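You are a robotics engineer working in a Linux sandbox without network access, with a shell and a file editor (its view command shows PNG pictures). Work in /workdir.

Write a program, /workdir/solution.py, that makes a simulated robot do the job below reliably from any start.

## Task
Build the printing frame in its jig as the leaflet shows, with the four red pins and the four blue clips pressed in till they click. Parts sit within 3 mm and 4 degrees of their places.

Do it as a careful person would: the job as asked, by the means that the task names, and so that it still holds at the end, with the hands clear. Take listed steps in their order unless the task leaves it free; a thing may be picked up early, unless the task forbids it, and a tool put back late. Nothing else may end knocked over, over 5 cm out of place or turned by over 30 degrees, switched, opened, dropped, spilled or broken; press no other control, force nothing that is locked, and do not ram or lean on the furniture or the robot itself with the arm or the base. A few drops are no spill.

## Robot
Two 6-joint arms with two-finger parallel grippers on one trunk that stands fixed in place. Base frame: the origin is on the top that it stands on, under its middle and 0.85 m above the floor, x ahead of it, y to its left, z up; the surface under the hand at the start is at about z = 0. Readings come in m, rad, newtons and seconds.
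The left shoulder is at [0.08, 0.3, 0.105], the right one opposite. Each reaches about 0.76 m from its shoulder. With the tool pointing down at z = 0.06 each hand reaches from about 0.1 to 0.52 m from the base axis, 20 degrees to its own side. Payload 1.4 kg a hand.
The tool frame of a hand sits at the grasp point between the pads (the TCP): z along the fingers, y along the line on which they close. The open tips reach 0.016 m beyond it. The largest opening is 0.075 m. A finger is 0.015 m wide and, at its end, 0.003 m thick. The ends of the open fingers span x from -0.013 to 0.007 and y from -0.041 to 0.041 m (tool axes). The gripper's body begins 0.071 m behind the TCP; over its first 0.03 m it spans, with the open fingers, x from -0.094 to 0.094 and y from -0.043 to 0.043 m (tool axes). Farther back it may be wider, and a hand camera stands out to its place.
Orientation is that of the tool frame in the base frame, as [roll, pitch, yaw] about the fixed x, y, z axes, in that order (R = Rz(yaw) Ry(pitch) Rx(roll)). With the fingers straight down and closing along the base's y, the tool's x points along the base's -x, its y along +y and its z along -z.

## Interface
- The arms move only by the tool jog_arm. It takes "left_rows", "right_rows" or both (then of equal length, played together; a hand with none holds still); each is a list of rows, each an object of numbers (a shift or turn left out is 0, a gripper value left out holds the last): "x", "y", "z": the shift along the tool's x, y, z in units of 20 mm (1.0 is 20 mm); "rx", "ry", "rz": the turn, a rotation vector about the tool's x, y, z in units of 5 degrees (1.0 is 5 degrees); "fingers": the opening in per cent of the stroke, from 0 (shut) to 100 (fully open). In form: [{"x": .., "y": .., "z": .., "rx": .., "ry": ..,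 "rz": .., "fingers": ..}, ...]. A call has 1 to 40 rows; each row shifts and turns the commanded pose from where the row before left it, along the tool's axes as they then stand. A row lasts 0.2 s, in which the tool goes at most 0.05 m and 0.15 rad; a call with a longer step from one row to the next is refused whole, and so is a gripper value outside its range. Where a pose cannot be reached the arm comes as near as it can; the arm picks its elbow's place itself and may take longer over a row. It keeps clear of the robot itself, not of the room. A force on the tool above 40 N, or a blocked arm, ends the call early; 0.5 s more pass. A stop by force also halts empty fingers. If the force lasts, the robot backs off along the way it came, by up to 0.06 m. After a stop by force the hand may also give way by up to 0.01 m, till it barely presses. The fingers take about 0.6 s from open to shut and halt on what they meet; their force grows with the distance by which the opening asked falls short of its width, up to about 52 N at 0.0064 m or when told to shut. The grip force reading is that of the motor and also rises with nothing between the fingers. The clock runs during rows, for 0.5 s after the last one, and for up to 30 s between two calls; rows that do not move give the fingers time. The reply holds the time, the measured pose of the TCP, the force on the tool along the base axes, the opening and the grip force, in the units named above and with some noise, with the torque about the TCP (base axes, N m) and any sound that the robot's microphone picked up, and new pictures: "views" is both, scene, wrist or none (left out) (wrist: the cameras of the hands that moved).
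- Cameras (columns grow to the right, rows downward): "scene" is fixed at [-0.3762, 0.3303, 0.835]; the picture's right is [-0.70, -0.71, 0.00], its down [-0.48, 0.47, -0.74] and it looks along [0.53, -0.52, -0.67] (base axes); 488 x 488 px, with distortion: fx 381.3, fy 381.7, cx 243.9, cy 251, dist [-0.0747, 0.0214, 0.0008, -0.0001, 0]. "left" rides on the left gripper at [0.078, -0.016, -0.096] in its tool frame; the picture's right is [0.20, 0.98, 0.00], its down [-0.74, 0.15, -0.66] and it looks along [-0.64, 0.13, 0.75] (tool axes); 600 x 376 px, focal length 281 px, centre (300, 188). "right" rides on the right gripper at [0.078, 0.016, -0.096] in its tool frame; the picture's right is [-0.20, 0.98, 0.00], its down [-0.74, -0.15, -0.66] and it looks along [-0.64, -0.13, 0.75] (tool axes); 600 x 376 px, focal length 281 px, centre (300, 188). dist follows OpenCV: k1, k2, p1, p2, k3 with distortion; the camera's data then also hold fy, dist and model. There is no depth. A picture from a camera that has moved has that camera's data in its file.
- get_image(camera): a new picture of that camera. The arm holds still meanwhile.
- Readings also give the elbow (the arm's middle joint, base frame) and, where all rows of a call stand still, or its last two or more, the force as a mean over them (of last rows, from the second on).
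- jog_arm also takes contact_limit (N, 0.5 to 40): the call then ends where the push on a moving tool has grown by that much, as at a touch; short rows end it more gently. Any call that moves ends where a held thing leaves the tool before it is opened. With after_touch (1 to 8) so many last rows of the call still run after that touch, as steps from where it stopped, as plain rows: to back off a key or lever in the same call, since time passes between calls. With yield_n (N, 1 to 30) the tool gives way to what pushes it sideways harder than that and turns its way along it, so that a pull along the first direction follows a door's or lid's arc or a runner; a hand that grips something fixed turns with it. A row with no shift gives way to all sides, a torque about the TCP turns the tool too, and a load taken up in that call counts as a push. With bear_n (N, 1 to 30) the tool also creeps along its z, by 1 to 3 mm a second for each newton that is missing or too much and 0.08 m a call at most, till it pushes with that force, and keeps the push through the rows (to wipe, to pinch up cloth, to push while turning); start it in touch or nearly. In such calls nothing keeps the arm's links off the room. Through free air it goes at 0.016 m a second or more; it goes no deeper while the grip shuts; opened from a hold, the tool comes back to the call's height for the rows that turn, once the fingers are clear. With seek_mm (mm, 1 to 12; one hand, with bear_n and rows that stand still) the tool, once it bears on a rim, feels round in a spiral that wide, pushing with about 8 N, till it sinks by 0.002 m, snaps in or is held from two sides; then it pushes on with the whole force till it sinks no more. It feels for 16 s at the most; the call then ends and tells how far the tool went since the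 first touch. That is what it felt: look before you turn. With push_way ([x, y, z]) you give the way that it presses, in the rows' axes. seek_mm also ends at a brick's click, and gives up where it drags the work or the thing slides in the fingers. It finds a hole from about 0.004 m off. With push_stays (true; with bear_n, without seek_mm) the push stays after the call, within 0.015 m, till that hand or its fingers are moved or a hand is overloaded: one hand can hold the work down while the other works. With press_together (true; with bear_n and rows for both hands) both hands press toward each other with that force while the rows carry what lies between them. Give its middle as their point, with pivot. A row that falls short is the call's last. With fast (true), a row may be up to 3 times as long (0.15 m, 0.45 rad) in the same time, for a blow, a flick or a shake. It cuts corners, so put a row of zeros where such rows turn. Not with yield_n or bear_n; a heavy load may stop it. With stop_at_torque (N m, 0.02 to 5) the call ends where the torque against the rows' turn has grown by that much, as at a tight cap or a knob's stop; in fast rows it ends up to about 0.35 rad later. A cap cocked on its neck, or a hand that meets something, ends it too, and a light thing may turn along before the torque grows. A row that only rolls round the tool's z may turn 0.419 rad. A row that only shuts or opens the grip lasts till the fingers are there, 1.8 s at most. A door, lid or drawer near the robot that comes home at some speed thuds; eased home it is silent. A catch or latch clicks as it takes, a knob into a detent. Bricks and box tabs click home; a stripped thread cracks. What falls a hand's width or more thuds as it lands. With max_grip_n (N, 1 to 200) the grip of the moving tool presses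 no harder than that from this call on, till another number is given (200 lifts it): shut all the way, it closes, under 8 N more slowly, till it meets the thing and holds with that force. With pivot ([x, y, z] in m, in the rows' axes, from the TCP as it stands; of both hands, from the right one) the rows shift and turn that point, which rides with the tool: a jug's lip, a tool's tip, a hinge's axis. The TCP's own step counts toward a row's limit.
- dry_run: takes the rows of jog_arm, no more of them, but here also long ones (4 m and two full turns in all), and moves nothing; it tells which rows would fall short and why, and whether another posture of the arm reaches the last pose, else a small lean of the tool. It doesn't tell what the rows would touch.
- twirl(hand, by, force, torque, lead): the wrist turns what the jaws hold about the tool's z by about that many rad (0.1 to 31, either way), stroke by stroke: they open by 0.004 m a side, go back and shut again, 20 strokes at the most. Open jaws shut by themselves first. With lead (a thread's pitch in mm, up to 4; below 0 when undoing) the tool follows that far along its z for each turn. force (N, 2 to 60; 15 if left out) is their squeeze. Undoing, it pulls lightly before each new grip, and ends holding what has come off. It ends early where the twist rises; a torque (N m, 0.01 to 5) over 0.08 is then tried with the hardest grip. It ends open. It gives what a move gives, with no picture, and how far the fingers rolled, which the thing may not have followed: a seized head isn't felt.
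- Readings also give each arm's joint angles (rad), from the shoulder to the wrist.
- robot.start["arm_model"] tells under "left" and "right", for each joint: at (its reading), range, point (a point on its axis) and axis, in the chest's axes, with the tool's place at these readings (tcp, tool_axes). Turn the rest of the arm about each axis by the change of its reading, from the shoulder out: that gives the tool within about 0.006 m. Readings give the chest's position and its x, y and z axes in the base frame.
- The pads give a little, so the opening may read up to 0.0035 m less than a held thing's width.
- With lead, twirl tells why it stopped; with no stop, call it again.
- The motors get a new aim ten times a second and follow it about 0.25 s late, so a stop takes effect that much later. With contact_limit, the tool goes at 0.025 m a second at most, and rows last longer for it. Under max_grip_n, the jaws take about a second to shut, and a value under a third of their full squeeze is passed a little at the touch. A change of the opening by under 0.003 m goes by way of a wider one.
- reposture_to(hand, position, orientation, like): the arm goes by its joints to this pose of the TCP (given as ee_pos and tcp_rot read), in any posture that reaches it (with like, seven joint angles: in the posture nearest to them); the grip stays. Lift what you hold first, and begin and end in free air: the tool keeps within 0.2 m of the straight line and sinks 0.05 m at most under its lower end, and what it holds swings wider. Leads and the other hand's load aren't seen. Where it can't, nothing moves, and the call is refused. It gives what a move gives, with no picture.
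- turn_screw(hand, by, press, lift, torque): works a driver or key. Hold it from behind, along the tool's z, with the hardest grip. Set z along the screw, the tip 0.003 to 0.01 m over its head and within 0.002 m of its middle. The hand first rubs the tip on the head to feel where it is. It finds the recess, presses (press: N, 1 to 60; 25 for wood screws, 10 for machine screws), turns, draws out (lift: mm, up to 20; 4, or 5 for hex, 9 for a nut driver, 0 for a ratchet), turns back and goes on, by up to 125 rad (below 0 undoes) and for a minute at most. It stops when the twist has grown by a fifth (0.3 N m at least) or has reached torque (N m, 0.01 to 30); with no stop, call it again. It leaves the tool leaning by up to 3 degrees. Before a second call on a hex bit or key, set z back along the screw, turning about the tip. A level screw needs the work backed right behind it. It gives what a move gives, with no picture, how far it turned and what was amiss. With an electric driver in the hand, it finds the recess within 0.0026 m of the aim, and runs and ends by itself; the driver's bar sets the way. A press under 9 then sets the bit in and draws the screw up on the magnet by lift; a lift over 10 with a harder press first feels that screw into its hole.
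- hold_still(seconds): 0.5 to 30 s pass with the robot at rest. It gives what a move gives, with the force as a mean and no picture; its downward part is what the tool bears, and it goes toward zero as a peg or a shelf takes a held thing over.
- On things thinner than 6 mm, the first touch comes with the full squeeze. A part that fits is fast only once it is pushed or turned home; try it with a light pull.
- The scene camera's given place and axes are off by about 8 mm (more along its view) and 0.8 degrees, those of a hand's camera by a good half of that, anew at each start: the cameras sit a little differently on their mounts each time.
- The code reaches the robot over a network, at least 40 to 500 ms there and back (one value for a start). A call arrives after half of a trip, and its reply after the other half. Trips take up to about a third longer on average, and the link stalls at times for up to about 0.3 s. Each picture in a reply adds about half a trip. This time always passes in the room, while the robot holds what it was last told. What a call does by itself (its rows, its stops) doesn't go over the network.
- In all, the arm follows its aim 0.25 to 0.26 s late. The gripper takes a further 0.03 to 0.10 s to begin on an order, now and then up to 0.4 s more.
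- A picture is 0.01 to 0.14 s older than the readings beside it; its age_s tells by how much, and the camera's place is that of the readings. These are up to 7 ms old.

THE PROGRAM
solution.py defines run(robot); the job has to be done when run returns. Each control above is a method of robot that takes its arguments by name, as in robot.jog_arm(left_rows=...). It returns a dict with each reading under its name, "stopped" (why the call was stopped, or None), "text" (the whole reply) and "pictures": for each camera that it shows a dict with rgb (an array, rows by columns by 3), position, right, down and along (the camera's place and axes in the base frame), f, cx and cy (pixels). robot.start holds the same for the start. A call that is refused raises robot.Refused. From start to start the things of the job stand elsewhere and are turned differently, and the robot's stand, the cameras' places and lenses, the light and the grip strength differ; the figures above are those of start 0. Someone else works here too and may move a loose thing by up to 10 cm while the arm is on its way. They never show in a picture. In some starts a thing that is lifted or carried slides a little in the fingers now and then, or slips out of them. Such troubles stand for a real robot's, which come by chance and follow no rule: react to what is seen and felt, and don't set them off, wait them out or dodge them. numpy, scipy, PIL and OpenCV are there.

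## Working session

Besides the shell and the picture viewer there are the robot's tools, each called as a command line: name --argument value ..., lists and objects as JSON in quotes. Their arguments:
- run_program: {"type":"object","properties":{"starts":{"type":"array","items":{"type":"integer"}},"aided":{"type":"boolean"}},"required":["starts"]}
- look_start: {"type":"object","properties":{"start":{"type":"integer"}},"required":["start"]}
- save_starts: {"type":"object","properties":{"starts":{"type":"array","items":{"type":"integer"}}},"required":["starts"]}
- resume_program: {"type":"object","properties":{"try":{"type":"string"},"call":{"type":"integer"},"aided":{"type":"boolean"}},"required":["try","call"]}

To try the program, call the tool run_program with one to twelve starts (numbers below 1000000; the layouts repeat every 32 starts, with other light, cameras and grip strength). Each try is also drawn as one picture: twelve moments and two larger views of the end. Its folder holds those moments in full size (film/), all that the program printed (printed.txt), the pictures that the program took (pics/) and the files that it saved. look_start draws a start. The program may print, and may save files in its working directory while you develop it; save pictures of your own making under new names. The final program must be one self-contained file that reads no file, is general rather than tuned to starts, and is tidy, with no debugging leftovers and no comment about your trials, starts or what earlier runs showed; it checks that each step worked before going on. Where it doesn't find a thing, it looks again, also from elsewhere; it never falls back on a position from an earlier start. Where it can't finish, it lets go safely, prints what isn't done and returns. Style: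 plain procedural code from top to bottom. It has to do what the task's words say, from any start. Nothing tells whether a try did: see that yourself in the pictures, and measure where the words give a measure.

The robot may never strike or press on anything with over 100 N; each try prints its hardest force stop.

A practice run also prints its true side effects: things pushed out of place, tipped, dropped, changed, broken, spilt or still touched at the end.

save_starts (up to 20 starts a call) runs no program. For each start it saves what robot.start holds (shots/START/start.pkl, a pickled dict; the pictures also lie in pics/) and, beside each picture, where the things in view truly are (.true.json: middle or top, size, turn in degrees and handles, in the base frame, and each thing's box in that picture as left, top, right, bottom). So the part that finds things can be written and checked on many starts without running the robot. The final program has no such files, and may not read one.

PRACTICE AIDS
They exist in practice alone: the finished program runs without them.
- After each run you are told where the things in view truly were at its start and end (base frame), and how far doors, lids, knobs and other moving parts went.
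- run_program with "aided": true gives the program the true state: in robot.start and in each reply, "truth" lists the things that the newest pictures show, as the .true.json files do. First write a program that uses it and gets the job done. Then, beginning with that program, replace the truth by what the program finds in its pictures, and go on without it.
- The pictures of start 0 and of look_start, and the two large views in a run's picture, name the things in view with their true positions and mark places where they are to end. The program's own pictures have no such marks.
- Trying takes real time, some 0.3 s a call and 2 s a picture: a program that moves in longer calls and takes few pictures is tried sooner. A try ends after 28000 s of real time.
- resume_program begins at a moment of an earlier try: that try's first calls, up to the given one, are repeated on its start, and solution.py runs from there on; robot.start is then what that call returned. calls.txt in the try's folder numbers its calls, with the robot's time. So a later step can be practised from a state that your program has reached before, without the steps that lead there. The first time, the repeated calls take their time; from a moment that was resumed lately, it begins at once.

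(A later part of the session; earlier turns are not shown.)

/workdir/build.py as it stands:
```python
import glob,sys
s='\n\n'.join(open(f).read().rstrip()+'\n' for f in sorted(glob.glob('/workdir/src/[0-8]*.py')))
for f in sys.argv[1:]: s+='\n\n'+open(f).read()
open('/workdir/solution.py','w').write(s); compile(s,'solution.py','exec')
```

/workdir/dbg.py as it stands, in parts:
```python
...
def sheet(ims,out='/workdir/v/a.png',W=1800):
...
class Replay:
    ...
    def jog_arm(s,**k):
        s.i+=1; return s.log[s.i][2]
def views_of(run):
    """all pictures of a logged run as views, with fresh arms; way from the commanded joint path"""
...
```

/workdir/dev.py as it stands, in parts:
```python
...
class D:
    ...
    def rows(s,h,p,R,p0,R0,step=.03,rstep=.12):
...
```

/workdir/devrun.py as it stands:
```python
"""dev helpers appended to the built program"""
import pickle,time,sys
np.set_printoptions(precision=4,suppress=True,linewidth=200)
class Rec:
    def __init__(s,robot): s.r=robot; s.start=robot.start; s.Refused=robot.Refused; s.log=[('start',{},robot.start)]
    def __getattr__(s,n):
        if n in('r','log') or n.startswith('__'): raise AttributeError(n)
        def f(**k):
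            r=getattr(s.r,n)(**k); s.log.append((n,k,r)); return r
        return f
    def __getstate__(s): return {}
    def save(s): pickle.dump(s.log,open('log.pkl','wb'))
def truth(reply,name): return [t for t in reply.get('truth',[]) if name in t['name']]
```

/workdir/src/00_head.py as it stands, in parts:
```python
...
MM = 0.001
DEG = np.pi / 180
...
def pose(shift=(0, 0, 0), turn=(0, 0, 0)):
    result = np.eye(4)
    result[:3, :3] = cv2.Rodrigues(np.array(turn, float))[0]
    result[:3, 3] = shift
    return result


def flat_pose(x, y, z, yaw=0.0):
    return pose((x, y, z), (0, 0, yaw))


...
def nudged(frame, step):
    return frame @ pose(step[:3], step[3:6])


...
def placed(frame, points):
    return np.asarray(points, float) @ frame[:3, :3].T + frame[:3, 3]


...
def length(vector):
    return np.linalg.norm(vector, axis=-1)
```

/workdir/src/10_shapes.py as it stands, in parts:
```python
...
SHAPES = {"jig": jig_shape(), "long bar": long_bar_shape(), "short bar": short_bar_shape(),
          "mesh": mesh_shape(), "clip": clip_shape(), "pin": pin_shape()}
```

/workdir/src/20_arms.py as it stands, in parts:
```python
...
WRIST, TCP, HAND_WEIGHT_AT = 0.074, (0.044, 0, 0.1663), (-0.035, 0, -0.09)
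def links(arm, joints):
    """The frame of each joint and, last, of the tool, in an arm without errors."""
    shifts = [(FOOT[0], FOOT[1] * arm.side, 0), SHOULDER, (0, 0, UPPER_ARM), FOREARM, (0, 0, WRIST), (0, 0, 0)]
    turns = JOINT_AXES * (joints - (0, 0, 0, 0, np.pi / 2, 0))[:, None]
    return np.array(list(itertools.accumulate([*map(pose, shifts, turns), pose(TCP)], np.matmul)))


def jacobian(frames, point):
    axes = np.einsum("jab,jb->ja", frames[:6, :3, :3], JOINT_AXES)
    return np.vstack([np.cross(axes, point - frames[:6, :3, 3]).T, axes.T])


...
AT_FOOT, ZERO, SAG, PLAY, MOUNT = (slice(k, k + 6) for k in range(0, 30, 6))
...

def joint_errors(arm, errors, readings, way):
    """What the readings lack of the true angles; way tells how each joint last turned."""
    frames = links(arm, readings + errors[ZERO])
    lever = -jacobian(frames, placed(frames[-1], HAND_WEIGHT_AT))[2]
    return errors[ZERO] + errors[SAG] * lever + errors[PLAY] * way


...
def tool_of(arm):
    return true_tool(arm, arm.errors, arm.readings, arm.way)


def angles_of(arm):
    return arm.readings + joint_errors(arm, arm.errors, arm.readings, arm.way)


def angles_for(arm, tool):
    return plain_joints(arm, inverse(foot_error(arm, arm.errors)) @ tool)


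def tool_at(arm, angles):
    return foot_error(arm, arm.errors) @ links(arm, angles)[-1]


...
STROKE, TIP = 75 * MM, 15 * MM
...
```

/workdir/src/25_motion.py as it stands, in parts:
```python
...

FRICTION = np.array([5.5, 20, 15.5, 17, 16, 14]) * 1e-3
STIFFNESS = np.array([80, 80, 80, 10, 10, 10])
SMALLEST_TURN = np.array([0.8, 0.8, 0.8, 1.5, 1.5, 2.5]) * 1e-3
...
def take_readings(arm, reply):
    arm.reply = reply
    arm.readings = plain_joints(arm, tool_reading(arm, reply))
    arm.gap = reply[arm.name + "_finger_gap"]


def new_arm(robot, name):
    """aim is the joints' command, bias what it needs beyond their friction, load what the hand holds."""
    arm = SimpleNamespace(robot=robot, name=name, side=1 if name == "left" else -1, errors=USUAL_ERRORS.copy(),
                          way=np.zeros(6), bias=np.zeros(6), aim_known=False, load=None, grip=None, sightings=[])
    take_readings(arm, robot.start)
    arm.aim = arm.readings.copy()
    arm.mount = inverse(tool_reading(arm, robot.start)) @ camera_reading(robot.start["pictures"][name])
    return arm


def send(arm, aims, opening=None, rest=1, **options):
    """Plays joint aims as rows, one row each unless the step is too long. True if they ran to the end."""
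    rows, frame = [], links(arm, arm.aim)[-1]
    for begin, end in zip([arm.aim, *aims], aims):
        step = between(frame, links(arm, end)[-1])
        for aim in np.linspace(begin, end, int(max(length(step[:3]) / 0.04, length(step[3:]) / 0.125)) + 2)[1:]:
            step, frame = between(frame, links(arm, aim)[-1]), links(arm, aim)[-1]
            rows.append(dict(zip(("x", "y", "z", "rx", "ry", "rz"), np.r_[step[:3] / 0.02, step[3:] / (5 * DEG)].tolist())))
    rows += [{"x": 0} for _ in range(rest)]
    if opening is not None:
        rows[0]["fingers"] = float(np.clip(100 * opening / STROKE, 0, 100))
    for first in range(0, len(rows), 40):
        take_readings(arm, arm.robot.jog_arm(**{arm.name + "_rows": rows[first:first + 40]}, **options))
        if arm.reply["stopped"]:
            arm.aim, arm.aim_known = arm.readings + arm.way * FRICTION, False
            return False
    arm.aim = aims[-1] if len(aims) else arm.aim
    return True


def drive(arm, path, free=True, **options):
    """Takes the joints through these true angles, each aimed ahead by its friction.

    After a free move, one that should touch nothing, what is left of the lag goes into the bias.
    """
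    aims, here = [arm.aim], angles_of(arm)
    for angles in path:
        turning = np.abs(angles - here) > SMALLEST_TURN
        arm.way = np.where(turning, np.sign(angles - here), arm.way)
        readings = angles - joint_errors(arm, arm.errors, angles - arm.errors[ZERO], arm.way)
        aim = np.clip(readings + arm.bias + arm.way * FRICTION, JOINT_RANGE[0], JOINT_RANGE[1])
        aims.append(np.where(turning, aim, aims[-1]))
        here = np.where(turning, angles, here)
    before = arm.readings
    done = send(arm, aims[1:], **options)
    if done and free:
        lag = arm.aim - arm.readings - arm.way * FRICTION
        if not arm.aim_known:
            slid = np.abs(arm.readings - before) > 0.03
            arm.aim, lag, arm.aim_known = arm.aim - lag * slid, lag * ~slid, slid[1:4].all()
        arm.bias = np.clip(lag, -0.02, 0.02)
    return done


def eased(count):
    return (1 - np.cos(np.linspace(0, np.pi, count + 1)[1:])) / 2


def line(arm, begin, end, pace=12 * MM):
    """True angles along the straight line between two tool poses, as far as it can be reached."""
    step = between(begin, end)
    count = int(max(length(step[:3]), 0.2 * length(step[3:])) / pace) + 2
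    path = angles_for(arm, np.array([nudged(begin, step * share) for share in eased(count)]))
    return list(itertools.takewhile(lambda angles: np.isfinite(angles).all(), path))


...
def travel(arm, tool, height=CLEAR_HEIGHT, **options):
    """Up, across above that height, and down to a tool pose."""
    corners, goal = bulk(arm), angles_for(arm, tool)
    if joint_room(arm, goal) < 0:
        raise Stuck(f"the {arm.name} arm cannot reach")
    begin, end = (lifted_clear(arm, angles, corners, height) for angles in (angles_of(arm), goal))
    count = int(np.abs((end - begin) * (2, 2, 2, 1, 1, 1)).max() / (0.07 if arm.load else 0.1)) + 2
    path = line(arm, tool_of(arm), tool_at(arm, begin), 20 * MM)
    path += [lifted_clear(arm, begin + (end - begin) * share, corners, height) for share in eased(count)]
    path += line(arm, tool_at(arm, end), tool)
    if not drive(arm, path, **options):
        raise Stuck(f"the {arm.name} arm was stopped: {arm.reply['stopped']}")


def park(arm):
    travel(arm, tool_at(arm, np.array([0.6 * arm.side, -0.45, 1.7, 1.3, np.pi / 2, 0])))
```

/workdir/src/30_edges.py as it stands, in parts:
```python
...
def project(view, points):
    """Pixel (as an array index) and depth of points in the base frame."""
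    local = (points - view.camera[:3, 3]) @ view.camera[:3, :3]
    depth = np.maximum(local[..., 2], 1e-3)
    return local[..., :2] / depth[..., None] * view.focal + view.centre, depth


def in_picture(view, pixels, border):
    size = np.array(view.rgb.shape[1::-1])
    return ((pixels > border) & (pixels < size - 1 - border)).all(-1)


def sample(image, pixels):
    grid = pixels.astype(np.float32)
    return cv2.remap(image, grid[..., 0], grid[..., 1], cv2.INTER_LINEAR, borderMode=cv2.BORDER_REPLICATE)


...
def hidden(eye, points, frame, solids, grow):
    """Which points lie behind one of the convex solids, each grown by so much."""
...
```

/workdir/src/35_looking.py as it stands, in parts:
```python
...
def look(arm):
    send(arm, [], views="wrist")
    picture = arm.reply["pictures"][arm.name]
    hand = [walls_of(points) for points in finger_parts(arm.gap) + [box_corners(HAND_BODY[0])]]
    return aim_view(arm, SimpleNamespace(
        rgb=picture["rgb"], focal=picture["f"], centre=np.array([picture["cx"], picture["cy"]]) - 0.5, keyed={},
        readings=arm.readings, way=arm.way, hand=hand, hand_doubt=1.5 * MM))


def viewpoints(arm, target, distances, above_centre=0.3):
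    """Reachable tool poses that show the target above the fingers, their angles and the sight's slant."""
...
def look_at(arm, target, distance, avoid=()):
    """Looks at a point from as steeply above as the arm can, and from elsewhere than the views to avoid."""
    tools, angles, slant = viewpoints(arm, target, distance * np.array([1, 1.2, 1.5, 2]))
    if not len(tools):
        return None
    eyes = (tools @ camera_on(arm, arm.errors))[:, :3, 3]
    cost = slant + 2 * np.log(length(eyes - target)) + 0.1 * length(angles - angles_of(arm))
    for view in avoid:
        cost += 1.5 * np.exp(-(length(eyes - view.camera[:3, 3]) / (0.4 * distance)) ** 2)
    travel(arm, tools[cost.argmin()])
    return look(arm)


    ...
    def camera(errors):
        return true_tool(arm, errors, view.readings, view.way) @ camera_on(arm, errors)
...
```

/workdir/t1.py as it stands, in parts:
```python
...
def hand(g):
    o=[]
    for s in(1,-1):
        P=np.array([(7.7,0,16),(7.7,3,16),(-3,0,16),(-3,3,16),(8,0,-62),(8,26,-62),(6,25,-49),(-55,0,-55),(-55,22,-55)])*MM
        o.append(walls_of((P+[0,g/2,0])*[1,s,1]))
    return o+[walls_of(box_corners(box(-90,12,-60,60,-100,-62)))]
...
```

View /workdir/v/a.png

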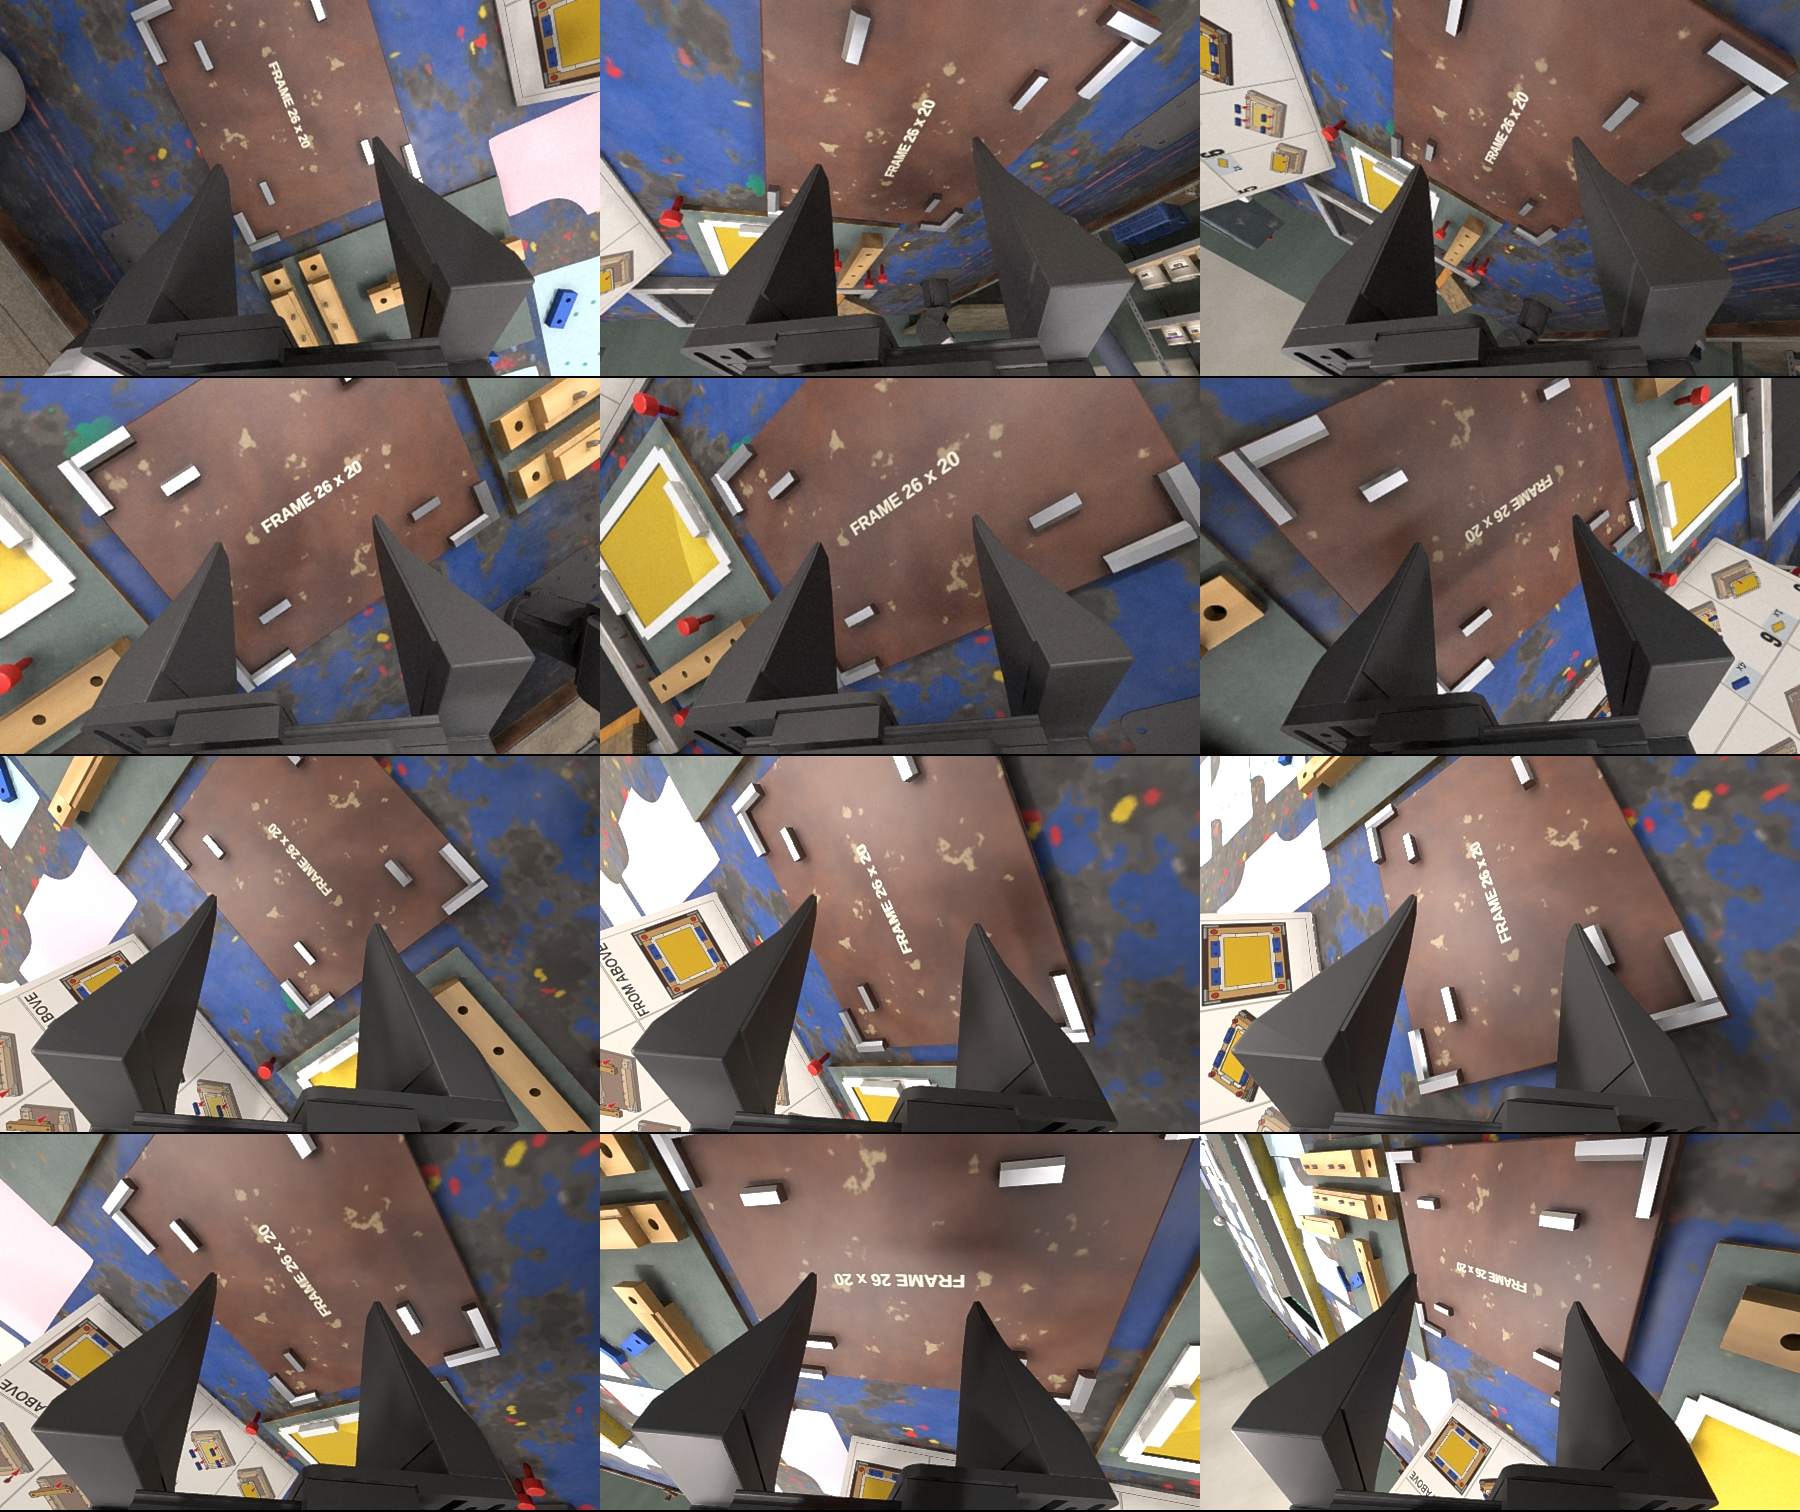

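```bash
cd /workdir; export OMP_NUM_THREADS=1; python3 - <<'E'
s=open('src/25_motion.py').read()
s=s.replace('''FRICTION = np.array([5.5, 20, 15.5, 17, 16, 14]) * 1e-3
''','''FRICTION = np.array([6, -3, 1, 17, 17, 15]) * 1e-3
FRICTION_PER_LEVER = np.array([0, 80, 65, 0, 0, 0]) * 1e-3
''')
s=s.replace('''    arm.gap = reply[arm.name + "_finger_gap"]
''','''    arm.gap = reply[arm.name + "_finger_gap"]
    arm.picture = (reply.get("pictures") or {}).get(arm.name)
''')
s=s.replace('''way=np.zeros(6), bias=np.zeros(6), aim_known=False, load=None, grip=None, sightings=[])''','''way=np.zeros(6), bias=np.zeros(6), friction=FRICTION, aim_known=False,
                          load=None, grip=None, sightings=[])''')
s=s.replace('''def send(arm, aims, opening=None, rest=1, **options):''','''def lead(arm, angles):
    """How far the aim has to be ahead of the joints for them to go on turning."""
    return arm.way * (arm.friction + FRICTION_PER_LEVER * levers(arm, angles))


def send(arm, aims, opening=None, picture=False, rest=1, **options):''')
s=s.replace('''        take_readings(arm, arm.robot.jog_arm(**{arm.name + "_rows": rows[first:first + 40]}, **options))
''','''        views = "wrist" if picture and first + 40 >= len(rows) else "none"
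        take_readings(arm, arm.robot.jog_arm(**{arm.name + "_rows": rows[first:first + 40]}, views=views, **options))
''')
s=s.replace("arm.readings + arm.way * FRICTION, False","arm.readings + lead(arm, arm.readings), False")
s=s.replace("aims, here = [arm.aim], angles_of(arm)\n","aims, here, old_way, old_readings = [arm.aim], angles_of(arm), arm.way, arm.readings\n")
s=s.replace("arm.bias + arm.way * FRICTION, JOINT","arm.bias + lead(arm, angles), JOINT")
a=s.index("    before = arm.readings"); b=s.index("    return done")
s=s[:a]+'''    done = send(arm, aims[1:], **options)
    if done and free:
        lag = arm.aim - arm.readings - lead(arm, arm.readings)
        if arm.aim_known:
            arm.friction = arm.friction + 0.08 * (arm.way - old_way) * np.clip(lag - arm.bias, -0.01, 0.01)
        else:
            slid = np.abs(arm.readings - old_readings) > 0.03
            arm.aim, lag, arm.aim_known = arm.aim - lag * slid, lag * ~slid, slid[1:4].all()
        arm.bias = np.clip(lag, -0.025, 0.025)
'''+s[b:]
s=s.replace("    path = line(arm, tool_of(arm), tool_at(arm, begin), 20 * MM)\n","    path = line(arm, tool_of(arm), tool_at(arm, begin), 20 * MM)\n")
s=s.replace('''    count = int(max(length(step[:3]), 0.2 * length(step[3:])) / pace) + 2
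    path = angles_for(arm, np.array([nudged(begin, step * share) for share in eased(count)]))
''','''    way = max(length(step[:3]), 0.2 * length(step[3:]))
    if way < 0.1 * MM:
        return []
    path = angles_for(arm, np.array([nudged(begin, step * share) for share in eased(int(way / pace) + 2)]))
''')
open('src/25_motion.py','w').write(s)
s=open('src/20_arms.py').read()
s=s.replace('''def joint_errors(arm, errors, readings, way):
    """What the readings lack of the true angles; way tells how each joint last turned."""
    frames = links(arm, readings + errors[ZERO])
    lever = -jacobian(frames, placed(frames[-1], HAND_WEIGHT_AT))[2]
    return errors[ZERO] + errors[SAG] * lever + errors[PLAY] * way
''','''def levers(arm, angles):
    """The lever of the hand's weight about each joint."""
    frames = links(arm, angles)
    return -jacobian(frames, placed(frames[-1], HAND_WEIGHT_AT))[2]


def joint_errors(arm, errors, readings, way):
    """What the readings lack of the true angles; way tells how each joint last turned."""
    return errors[ZERO] + errors[SAG] * levers(arm, readings + errors[ZERO]) + errors[PLAY] * way
''')
open('src/20_arms.py','w').write(s)
s=open('src/35_looking.py').read()
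s=s.replace('''    send(arm, [], views="wrist")
    picture = arm.reply["pictures"][arm.name]
''','''    """The picture that came with the last move, or else a new one."""
    if arm.picture is None:
        send(arm, [], picture=True)
    picture, arm.picture = arm.picture, None
''')
s=s.replace("    travel(arm, tools[cost.argmin()])\n","    travel(arm, tools[cost.argmin()], opening=0 if arm.load is None else None, picture=True)\n")
open('src/35_looking.py','w').write(s)
E
cat > x1.py <<'E'
def run(robot):
    robot=Rec(robot); V={}
    try:
        t=truth(robot.start,'mesh panel board')[0]; jig=SimpleNamespace(pose=flat_pose(.312,t['centre'][1]-.295,0,90*DEG),shape=SHAPES['jig'])
        arms=[new_arm(robot,n) for n in('right','left')]
        park(arms[1])
        for arm in arms:
            look_at(arm,np.array([.31,-.2 if arm.side<0 else jig.pose[1,3],0]),.36)
            tools,angles,slant=viewpoints(arm,jig.pose[:3,3],(.24,.28,.32,.37),.2); ok=slant<50*DEG; tools,angles=tools[ok],angles[ok]
            W=np.array([1,1,1,2,2,.7]); ch=[angles_of(arm)]; ii=[]
            for k in range(7):
                d=np.min([length((angles-c)*W) for c in ch],0); ii.append(d.argmax()); ch.append(angles[ii[-1]])
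            for i in sorted(ii,key=lambda i:angles[i,5]): travel(arm,tools[i],picture=True,opening=STROKE if i in ii[:2] else 0)
            P=[(.5,-.1),(.5,-.32),(.27,-.35),(.3,-.52),(.52,-.55),(.35,-.7),(.12,-.58)] if arm.side<0 else [(.2,0),(.48,0),(.48,.22),(.25,.15),(.25,.33)]
            for p in P: look_at(arm,np.array([*p,0]),.28)
            if arm.side<0: park(arm)
    finally: robot.save()
E
python3 build.py devrun.py x1.py
```

```text
(no output)
```

run_program --starts '[3,6,17,19]' --aided true

```text
start 3: the program ran to its end; ended at 158 s after 32 calls; force stops 0; side effects: none; picture: runs/010_start3/film.png
truly, at the start (base frame, m): long frame bar middle [0.313, -0.563, 0.024], turned 90.0 degrees; short frame bar middle [0.415, -0.355, 0.02], turned -180.0 degrees; long frame bar middle [0.263, -0.46, 0.024], turned 90.0 degrees; short frame bar middle [0.525, -0.412, 0.02], turned 178.0 degrees; yellow mesh panel middle [0.427, 0.145, 0.016], turned -90.0 degrees; red corner pin middle [0.219, 0.219, 0.009], turned 178.0 degrees; blue mesh clip middle [0.548, -0.558, 0.006], turned -124.0 degrees; red corner pin middle [0.531, 0.129, 0.017], turned -22.0 degrees; blue mesh clip middle [0.076, -0.485, 0.005], turned 150.0 degrees; red corner pin middle [0.178, 0.258, 0.017], turned -31.0 degrees; blue mesh clip middle [0.457, -0.606, 0.011], turned 154.0 degrees; red corner pin middle [0.131, -0.133, 0.017], turned -161.0 degrees; blue mesh clip middle [0.6, -0.468, 0.005], turned 25.0 degrees; mesh panel board middle [0.387, 0.145, 0.016], turned -90.0 degrees; front panel of the first station middle [0.127, -0.782, 0.0], its own corners [[0.088, -0.624, 0.0], [0.084, -0.925, 0.0], [0.19, -0.949, 0.0], [0.202,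 -0.63, 0.0]], 100% lying open; sample screen middle [0.425, 0.47, 0.013], turned -90.0 degrees
truly, at the end (base frame, m): long frame bar middle [0.313, -0.563, 0.024], turned 90.0 degrees; short frame bar middle [0.415, -0.355, 0.02], turned -180.0 degrees; long frame bar middle [0.263, -0.46, 0.024], turned 90.0 degrees; short frame bar middle [0.525, -0.412, 0.02], turned 178.0 degrees; yellow mesh panel middle [0.427, 0.145, 0.016], turned -90.0 degrees; red corner pin middle [0.219, 0.219, 0.009], turned 178.0 degrees; blue mesh clip middle [0.548, -0.558, 0.006], turned -124.0 degrees; red corner pin middle [0.531, 0.129, 0.017], turned -22.0 degrees; blue mesh clip middle [0.076, -0.485, 0.005], turned 150.0 degrees; red corner pin middle [0.178, 0.258, 0.017], turned -31.0 degrees; blue mesh clip middle [0.457, -0.606, 0.011], turned 154.0 degrees; red corner pin middle [0.131, -0.133, 0.017], turned -161.0 degrees; blue mesh clip middle [0.6, -0.468, 0.005], turned 25.0 degrees; small squeegee middle [0.237, 0.47, 0.034], turned -90.0 degrees; mesh panel board middle [0.387, 0.145, 0.016], turned -90.0 degrees; sample screen middle [0.425, 0.47, 0.013], turned -90.0 degrees

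start 6: the program crashed; ended at 0 s after 0 calls; force stops 0; side effects: none; picture: runs/010_start6/film.png
truly, at the start (base frame, m): long frame bar middle [0.151, -0.619, 0.02], turned 100.0 degrees; short frame bar middle [0.402, -0.451, 0.02], turned 10.0 degrees; long frame bar middle [0.263, -0.56, 0.024], turned 90.0 degrees; short frame bar middle [0.415, -0.519, 0.02], turned 0.0 degrees; yellow mesh panel middle [0.427, 0.045, 0.016], turned -90.0 degrees; red corner pin middle [0.32, 0.038, 0.025], turned 116.0 degrees; blue mesh clip middle [0.324, -0.66, 0.013], turned -175.0 degrees; red corner pin middle [0.241, 0.142, 0.017], turned 2.0 degrees; blue mesh clip middle [0.584, -0.607, 0.006], turned -77.0 degrees; red corner pin middle [0.201, 0.041, 0.017], turned -116.0 degrees; blue mesh clip middle [0.356, -0.717, 0.01], turned -99.0 degrees; red corner pin middle [0.491, -0.109, 0.017], turned 80.0 degrees; blue mesh clip middle [0.531, -0.712, 0.01], turned 132.0 degrees; sample screen middle [0.425, 0.37, 0.013], turned -90.0 degrees; small squeegee middle [0.237, 0.37, 0.034], turned -90.0 degrees; frame bar board middle [0.351, -0.56, 0.004], turned -90.0 degrees
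truly, at the end (base frame, m): long frame bar middle [0.151, -0.619, 0.02], turned 100.0 degrees; short frame bar middle [0.402, -0.451, 0.02], turned 10.0 degrees; long frame bar middle [0.263, -0.56, 0.024], turned 90.0 degrees; short frame bar middle [0.415, -0.519, 0.02], turned 0.0 degrees; yellow mesh panel middle [0.427, 0.045, 0.016], turned -90.0 degrees; red corner pin middle [0.32, 0.038, 0.025], turned 116.0 degrees; blue mesh clip middle [0.324, -0.66, 0.013], turned -175.0 degrees; red corner pin middle [0.241, 0.142, 0.017], turned 2.0 degrees; blue mesh clip middle [0.584, -0.607, 0.006], turned -77.0 degrees; red corner pin middle [0.201, 0.041, 0.017], turned -116.0 degrees; blue mesh clip middle [0.356, -0.717, 0.01], turned -99.0 degrees; red corner pin middle [0.491, -0.109, 0.017], turned 80.0 degrees; blue mesh clip middle [0.531, -0.712, 0.01], turned 132.0 degrees; sample screen middle [0.425, 0.37, 0.013], turned -90.0 degrees; small squeegee middle [0.237, 0.37, 0.034], turned -90.0 degrees; frame bar board middle [0.351, -0.56, 0.004], turned -90.0 degrees
Traceback (most recent call last):
  File "solution.py", line 714, in run
    t=truth(robot.start,'mesh panel board')[0]; jig=SimpleNamespace(pose=flat_pose(.312,t['centre'][1]-.295,0,90*DEG),shape=SHAPES['jig'])
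      ~~~~~~~~~~~~~~~~~~~~~~~~~~~~~~~~~~~~~^^^
IndexError: list index out of range

start 17: the program crashed; ended at 0 s after 0 calls; force stops 0; side effects: none; picture: runs/010_start17/film.png
truly, at the start (base frame, m): long frame bar middle [0.161, -0.61, 0.024], turned -90.0 degrees; short frame bar middle [0.353, -0.502, 0.02], turned -176.0 degrees; long frame bar middle [0.213, -0.61, 0.024], turned 90.0 degrees; short frame bar middle [0.447, -0.578, 0.02], turned 175.0 degrees; yellow mesh panel middle [0.373, 0.001, 0.016], turned 4.0 degrees; red corner pin middle [0.2, 0.008, 0.012], turned 55.0 degrees; blue mesh clip middle [0.086, -0.617, 0.005], turned 144.0 degrees; red corner pin middle [0.146, -0.032, 0.017], turned 151.0 degrees; blue mesh clip middle [0.341, -0.754, 0.011], turned 130.0 degrees; red corner pin middle [0.355, -0.125, 0.025], turned -38.0 degrees; blue mesh clip middle [0.534, -0.68, 0.006], turned 95.0 degrees; red corner pin middle [0.409, -0.204, 0.017], turned 15.0 degrees; blue mesh clip middle [0.455, -0.653, 0.013], turned 90.0 degrees; sample screen middle [0.375, 0.32, 0.013], turned -90.0 degrees; frame bar board middle [0.301, -0.61, 0.004], turned -90.0 degrees; small squeegee middle [0.187, 0.32, 0.034], turned -90.0 degrees
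truly, at the end (base frame, m): long frame bar middle [0.161, -0.61, 0.024], turned -90.0 degrees; short frame bar middle [0.353, -0.502, 0.02], turned -176.0 degrees; long frame bar middle [0.213, -0.61, 0.024], turned 90.0 degrees; short frame bar middle [0.447, -0.578, 0.02], turned 175.0 degrees; yellow mesh panel middle [0.373, 0.001, 0.016], turned 4.0 degrees; red corner pin middle [0.2, 0.008, 0.012], turned 55.0 degrees; blue mesh clip middle [0.086, -0.617, 0.005], turned 144.0 degrees; red corner pin middle [0.146, -0.032, 0.017], turned 151.0 degrees; blue mesh clip middle [0.341, -0.754, 0.011], turned 130.0 degrees; red corner pin middle [0.355, -0.125, 0.025], turned -38.0 degrees; blue mesh clip middle [0.534, -0.68, 0.006], turned 95.0 degrees; red corner pin middle [0.409, -0.204, 0.017], turned 15.0 degrees; blue mesh clip middle [0.455, -0.653, 0.013], turned 90.0 degrees; sample screen middle [0.375, 0.32, 0.013], turned -90.0 degrees; frame bar board middle [0.301, -0.61, 0.004], turned -90.0 degrees; small squeegee middle [0.187, 0.32, 0.034], turned -90.0 degrees
Traceback (most recent call last):
  File "solution.py", line 714, in run
    t=truth(robot.start,'mesh panel board')[0]; jig=SimpleNamespace(pose=flat_pose(.312,t['centre'][1]-.295,0,90*DEG),shape=SHAPES['jig'])
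      ~~~~~~~~~~~~~~~~~~~~~~~~~~~~~~~~~~~~~^^^
IndexError: list index out of range

start 19: the program ran to its end; ended at 157 s after 32 calls; force stops 0; side effects: none; picture: runs/010_start19/film.png
truly, at the start (base frame, m): long frame bar middle [0.084, -0.559, 0.021], turned -63.0 degrees; short frame bar middle [0.365, -0.405, 0.02], turned -180.0 degrees; long frame bar middle [0.213, -0.51, 0.024], turned 90.0 degrees; short frame bar middle [0.383, -0.473, 0.02], turned -169.0 degrees; yellow mesh panel middle [0.377, 0.095, 0.016], turned -90.0 degrees; red corner pin middle [0.267, 0.009, 0.025], turned 52.0 degrees; blue mesh clip middle [0.387, -0.639, 0.013], turned -167.0 degrees; red corner pin middle [0.203, -0.023, 0.014], turned 146.0 degrees; blue mesh clip middle [0.525, -0.58, 0.006], turned -178.0 degrees; red corner pin middle [0.43, -0.078, 0.017], turned 54.0 degrees; blue mesh clip middle [0.331, -0.564, 0.013], turned -111.0 degrees; red corner pin middle [0.465, -0.038, 0.017], turned -171.0 degrees; blue mesh clip middle [0.327, -0.666, 0.01], turned 91.0 degrees; sample screen middle [0.375, 0.42, 0.013], turned -90.0 degrees; frame bar board middle [0.301, -0.51, 0.004], turned -90.0 degrees; mesh panel board middle [0.337, 0.095, 0.016], turned -90.0 degrees
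truly, at the end (base frame, m): short frame bar middle [0.365, -0.405, 0.02], turned -180.0 degrees; long frame bar middle [0.213, -0.51, 0.024], turned 90.0 degrees; short frame bar middle [0.383, -0.473, 0.02], turned -169.0 degrees; yellow mesh panel middle [0.377, 0.095, 0.016], turned -90.0 degrees; red corner pin middle [0.267, 0.009, 0.025], turned 52.0 degrees; blue mesh clip middle [0.387, -0.639, 0.013], turned -167.0 degrees; red corner pin middle [0.203, -0.023, 0.014], turned 146.0 degrees; blue mesh clip middle [0.525, -0.58, 0.006], turned -178.0 degrees; red corner pin middle [0.43, -0.078, 0.017], turned 54.0 degrees; blue mesh clip middle [0.331, -0.564, 0.013], turned -111.0 degrees; red corner pin middle [0.465, -0.038, 0.017], turned -171.0 degrees; blue mesh clip middle [0.327, -0.666, 0.01], turned 91.0 degrees; small squeegee middle [0.187, 0.42, 0.034], turned -90.0 degrees; sample screen middle [0.375, 0.42, 0.013], turned -90.0 degrees; frame bar board middle [0.301, -0.51, 0.004], turned -90.0 degrees; mesh panel board middle [0.337, 0.095, 0.016], turned -90.0 degrees
```

```bash
cd /workdir; ls -la --time-style=full-iso runs/010*/log.pkl; tail -n1 runs/010*/calls.txt
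```

```text
-rw-r--r-- 1 agent agent  2074899 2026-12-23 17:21:00.824249878 +0000 runs/010_start17/log.pkl
-rw-r--r-- 1 agent agent 21227339 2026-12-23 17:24:05.527503911 +0000 runs/010_start19/log.pkl
-rw-r--r-- 1 agent agent 21225087 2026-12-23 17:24:04.339503868 +0000 runs/010_start3/log.pkl
-rw-r--r-- 1 agent agent  2074901 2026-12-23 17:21:03.172448118 +0000 runs/010_start6/log.pkl
==> runs/010_start19/calls.txt <==
32 157.1 s jog_arm

==> runs/010_start3/calls.txt <==
32 158.0 s jog_arm
```

```bash
cd /workdir; export OMP_NUM_THREADS=1
cat > t2.py <<'E'
from dbg import *
ims=[]
for run in('runs/010_start3','runs/010_start19'):
  arms,V,lag=views_of(run)
  ims+=[V[i].rgb[...,::-1].copy() for i in(0,3,9,11,12,14,15,21,23)][:6 if '3' in run[-1] else 9]
sheet(ims[:6]+ims[9:15])
E
python3 t2.py
```

```text
(no output)
```

View /workdir/v/a.png

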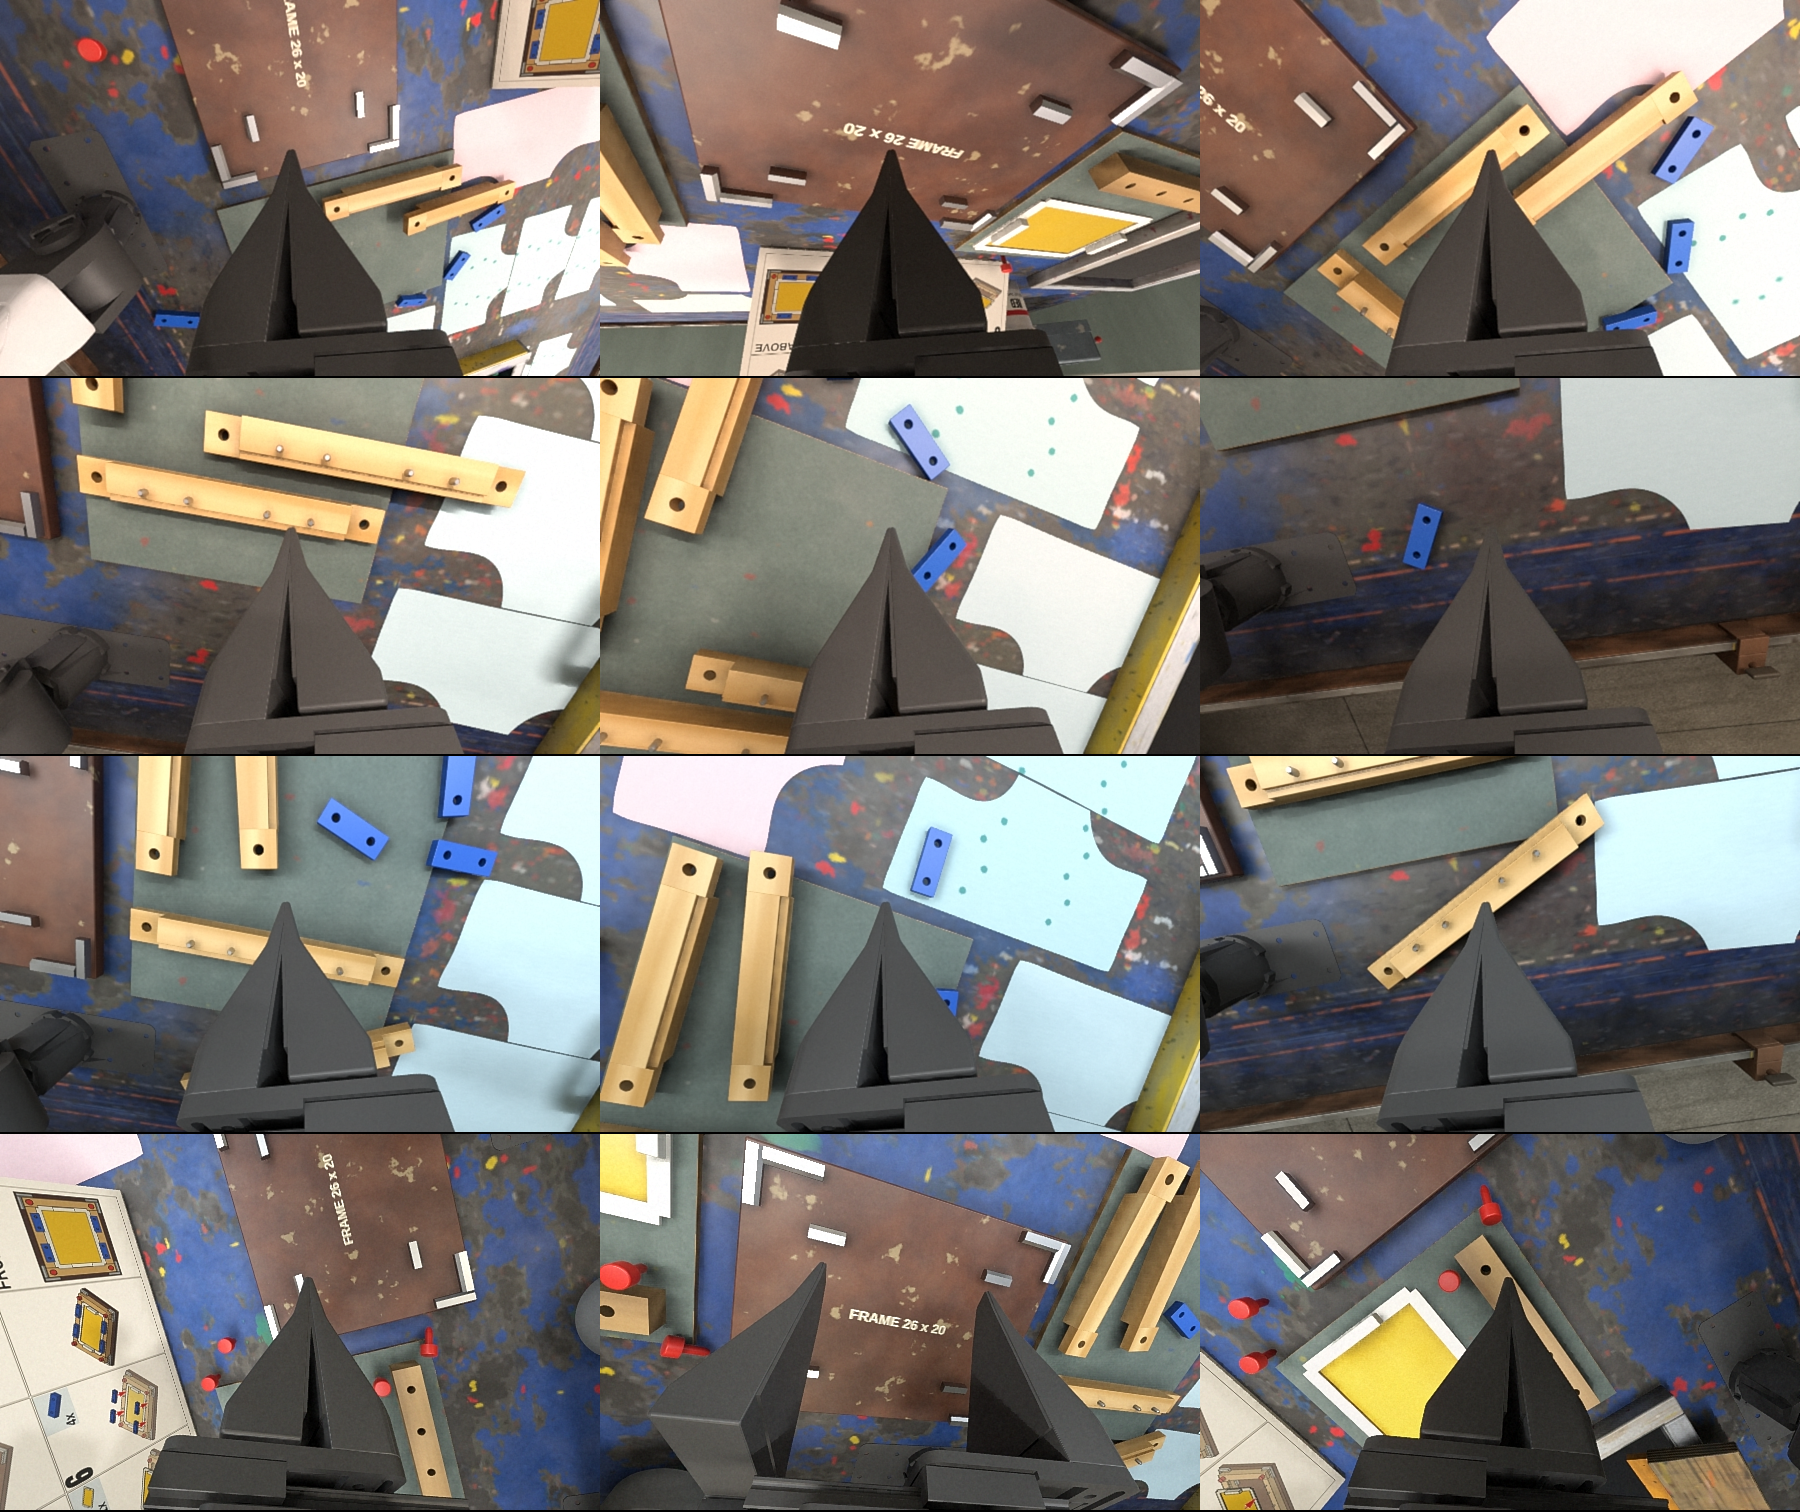

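```bash
cd /workdir; export OMP_NUM_THREADS=1; cat > src/32_search.py <<'E'
# ---------------------------------------------------------------- searching by colour

CELL = 2.5 * MM
WORK_AREA = np.array([(-0.04, -0.92), (0.76, 0.56)])


def likeness(view, colour):
    """How well each pixel has a colour (hue, hue's leeway, least and most saturation), from 0 to 1."""
    if colour not in view.keyed:
        hue, leeway, palest, deepest = colour
        hsv = cv2.cvtColor(cv2.GaussianBlur(view.rgb.astype(np.float32), (0, 0), 0.8), cv2.COLOR_RGB2HSV)
        off = np.abs((hsv[..., 0] - hue + 180) % 360 - 180)
        view.keyed[colour] = np.clip(np.min([2 - 1.5 * off / leeway, 0.5 + (hsv[..., 1] - palest) / 0.1,
                                             0.5 + (deepest - hsv[..., 1]) / 0.1, hsv[..., 2] / 20 - 1], 0), 0, 1)
    return view.keyed[colour]


def unblocked(view):
    """1 where the picture is not taken up by the hand."""
    if "unblocked" not in view.keyed:
        height, width = view.rgb.shape[:2]
        pixels = np.stack(np.meshgrid(np.arange(2, width, 5), np.arange(2, height, 5)), -1)
        rays = np.c_[(pixels.reshape(-1, 2) - view.centre) / view.focal, np.ones(pixels.size // 2)]
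        blocked = hidden(view.camera[:3, 3], placed(view.camera, rays), view.tool, view.hand, view.hand_doubt)
        view.keyed["unblocked"] = cv2.resize(np.float32(~blocked).reshape(pixels.shape[:2]), (width, height))
    return view.keyed["unblocked"]


def from_above(views, colour, level, area):
    """A map of the area at this height: toward 1 where the views show the colour, -1 where not, 0 if unseen."""
    xs, ys = (np.arange(low, high, CELL) for low, high in area.T)
    points = np.stack(np.meshgrid(xs, ys, [level], indexing="ij"), -1)[:, :, 0]
    total, weights = np.zeros(points.shape[:2]), np.full(points.shape[:2], 0.02)
    for view in views:
        pixels, depth = project(view, points)
        steepness = (view.camera[2, 3] - level) / length(points - view.camera[:3, 3])
        weight = sample(unblocked(view), pixels) * in_picture(view, pixels, 1) * (depth > 0.03) * steepness ** 4
        total += weight * (2 * sample(likeness(view, colour), pixels) - 1)
        weights += weight
    return np.float32(total / weights)


def patches_like(ground, area, size, fringe, count):
    """The places (score, x, y, yaw) where the map best shows a rectangle of this size with a bare fringe."""
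    half = int((length(size) / 2 + fringe) / CELL) + 1
    offsets = np.stack(np.meshgrid(*[np.arange(-half, half + 1) * CELL] * 2, indexing="ij"), -1)
    yaws = np.linspace(0, np.pi, int(np.clip(3 * (size[0] - size[1]) / CELL / 2, 1, 48)), endpoint=False)
    scores = []
    for yaw in yaws:
        outside = (np.abs(offsets @ flat_pose(0, 0, 0, yaw)[:2, :2]) - np.array(size) / 2).max(-1)
        inner, outer = outside < 0, (outside > CELL) & (outside < CELL + fringe)
        kernel = np.float32(inner / inner.sum() - outer / outer.sum()) / 2
        scores.append(cv2.filter2D(ground, -1, kernel, borderType=cv2.BORDER_CONSTANT))
    best, turn = np.max(scores, 0), np.argmax(scores, 0)
    found = []
    for _ in range(count):
        row, column = np.unravel_index(best.argmax(), best.shape)
        found.append((best[row, column], *(area[0] + CELL * np.array([row, column])), yaws[turn[row, column]]))
        cv2.circle(best, (int(column), int(row)), int(max(0.6 * size[1], 0.25 * size[0]) / CELL), -1, -1)
    return found
E
cat > t3.py <<'E'
from dbg import *
import time
ims=[]
for run in('runs/009_start0','runs/010_start3','runs/010_start19'):
  arms,V,lag=views_of(run)
  for n in('right','left'):
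    v=[v for v in V if v.name==n][0]; area=np.array([(.05,-.6),(.6,.25)])
    t=time.time(); g=from_above([v],(10,22,.13,.6),.016,area); p=patches_like(g,area,(.29,.23),.012,2); print(np.array(p).ravel(),time.time()-t)
    ims.append(cv2.cvtColor(np.uint8(127+127*g),cv2.COLOR_GRAY2BGR)); ims.append(cv2.resize(v.rgb[...,::-1]*unblocked(v)[...,None],None,fx=.9,fy=.9).astype(np.uint8))
sheet(ims)
E
python3 t3.py
```

```text
[ 0.5643  0.2975 -0.155   1.7952  0.1789  0.3125 -0.0175  1.4362] 0.18435168266296387
[ 0.6249  0.31   -0.14    1.6157  0.2277  0.305  -0.0025  1.6157] 0.17937755584716797
[ 0.4767  0.2875 -0.1925  0.      0.1442  0.42   -0.1525  0.1795] 0.16924285888671875
[ 0.5694  0.295  -0.1325  1.6157  0.1746  0.2875 -0.27    1.5259] 0.17164373397827148
[ 0.5428  0.255  -0.2025  1.5259  0.228   0.2575 -0.34    1.6157] 0.16279864311218262
[ 0.5232  0.2575 -0.2075  1.5259  0.2259  0.275  -0.07    1.4362] 0.17084527015686035
```

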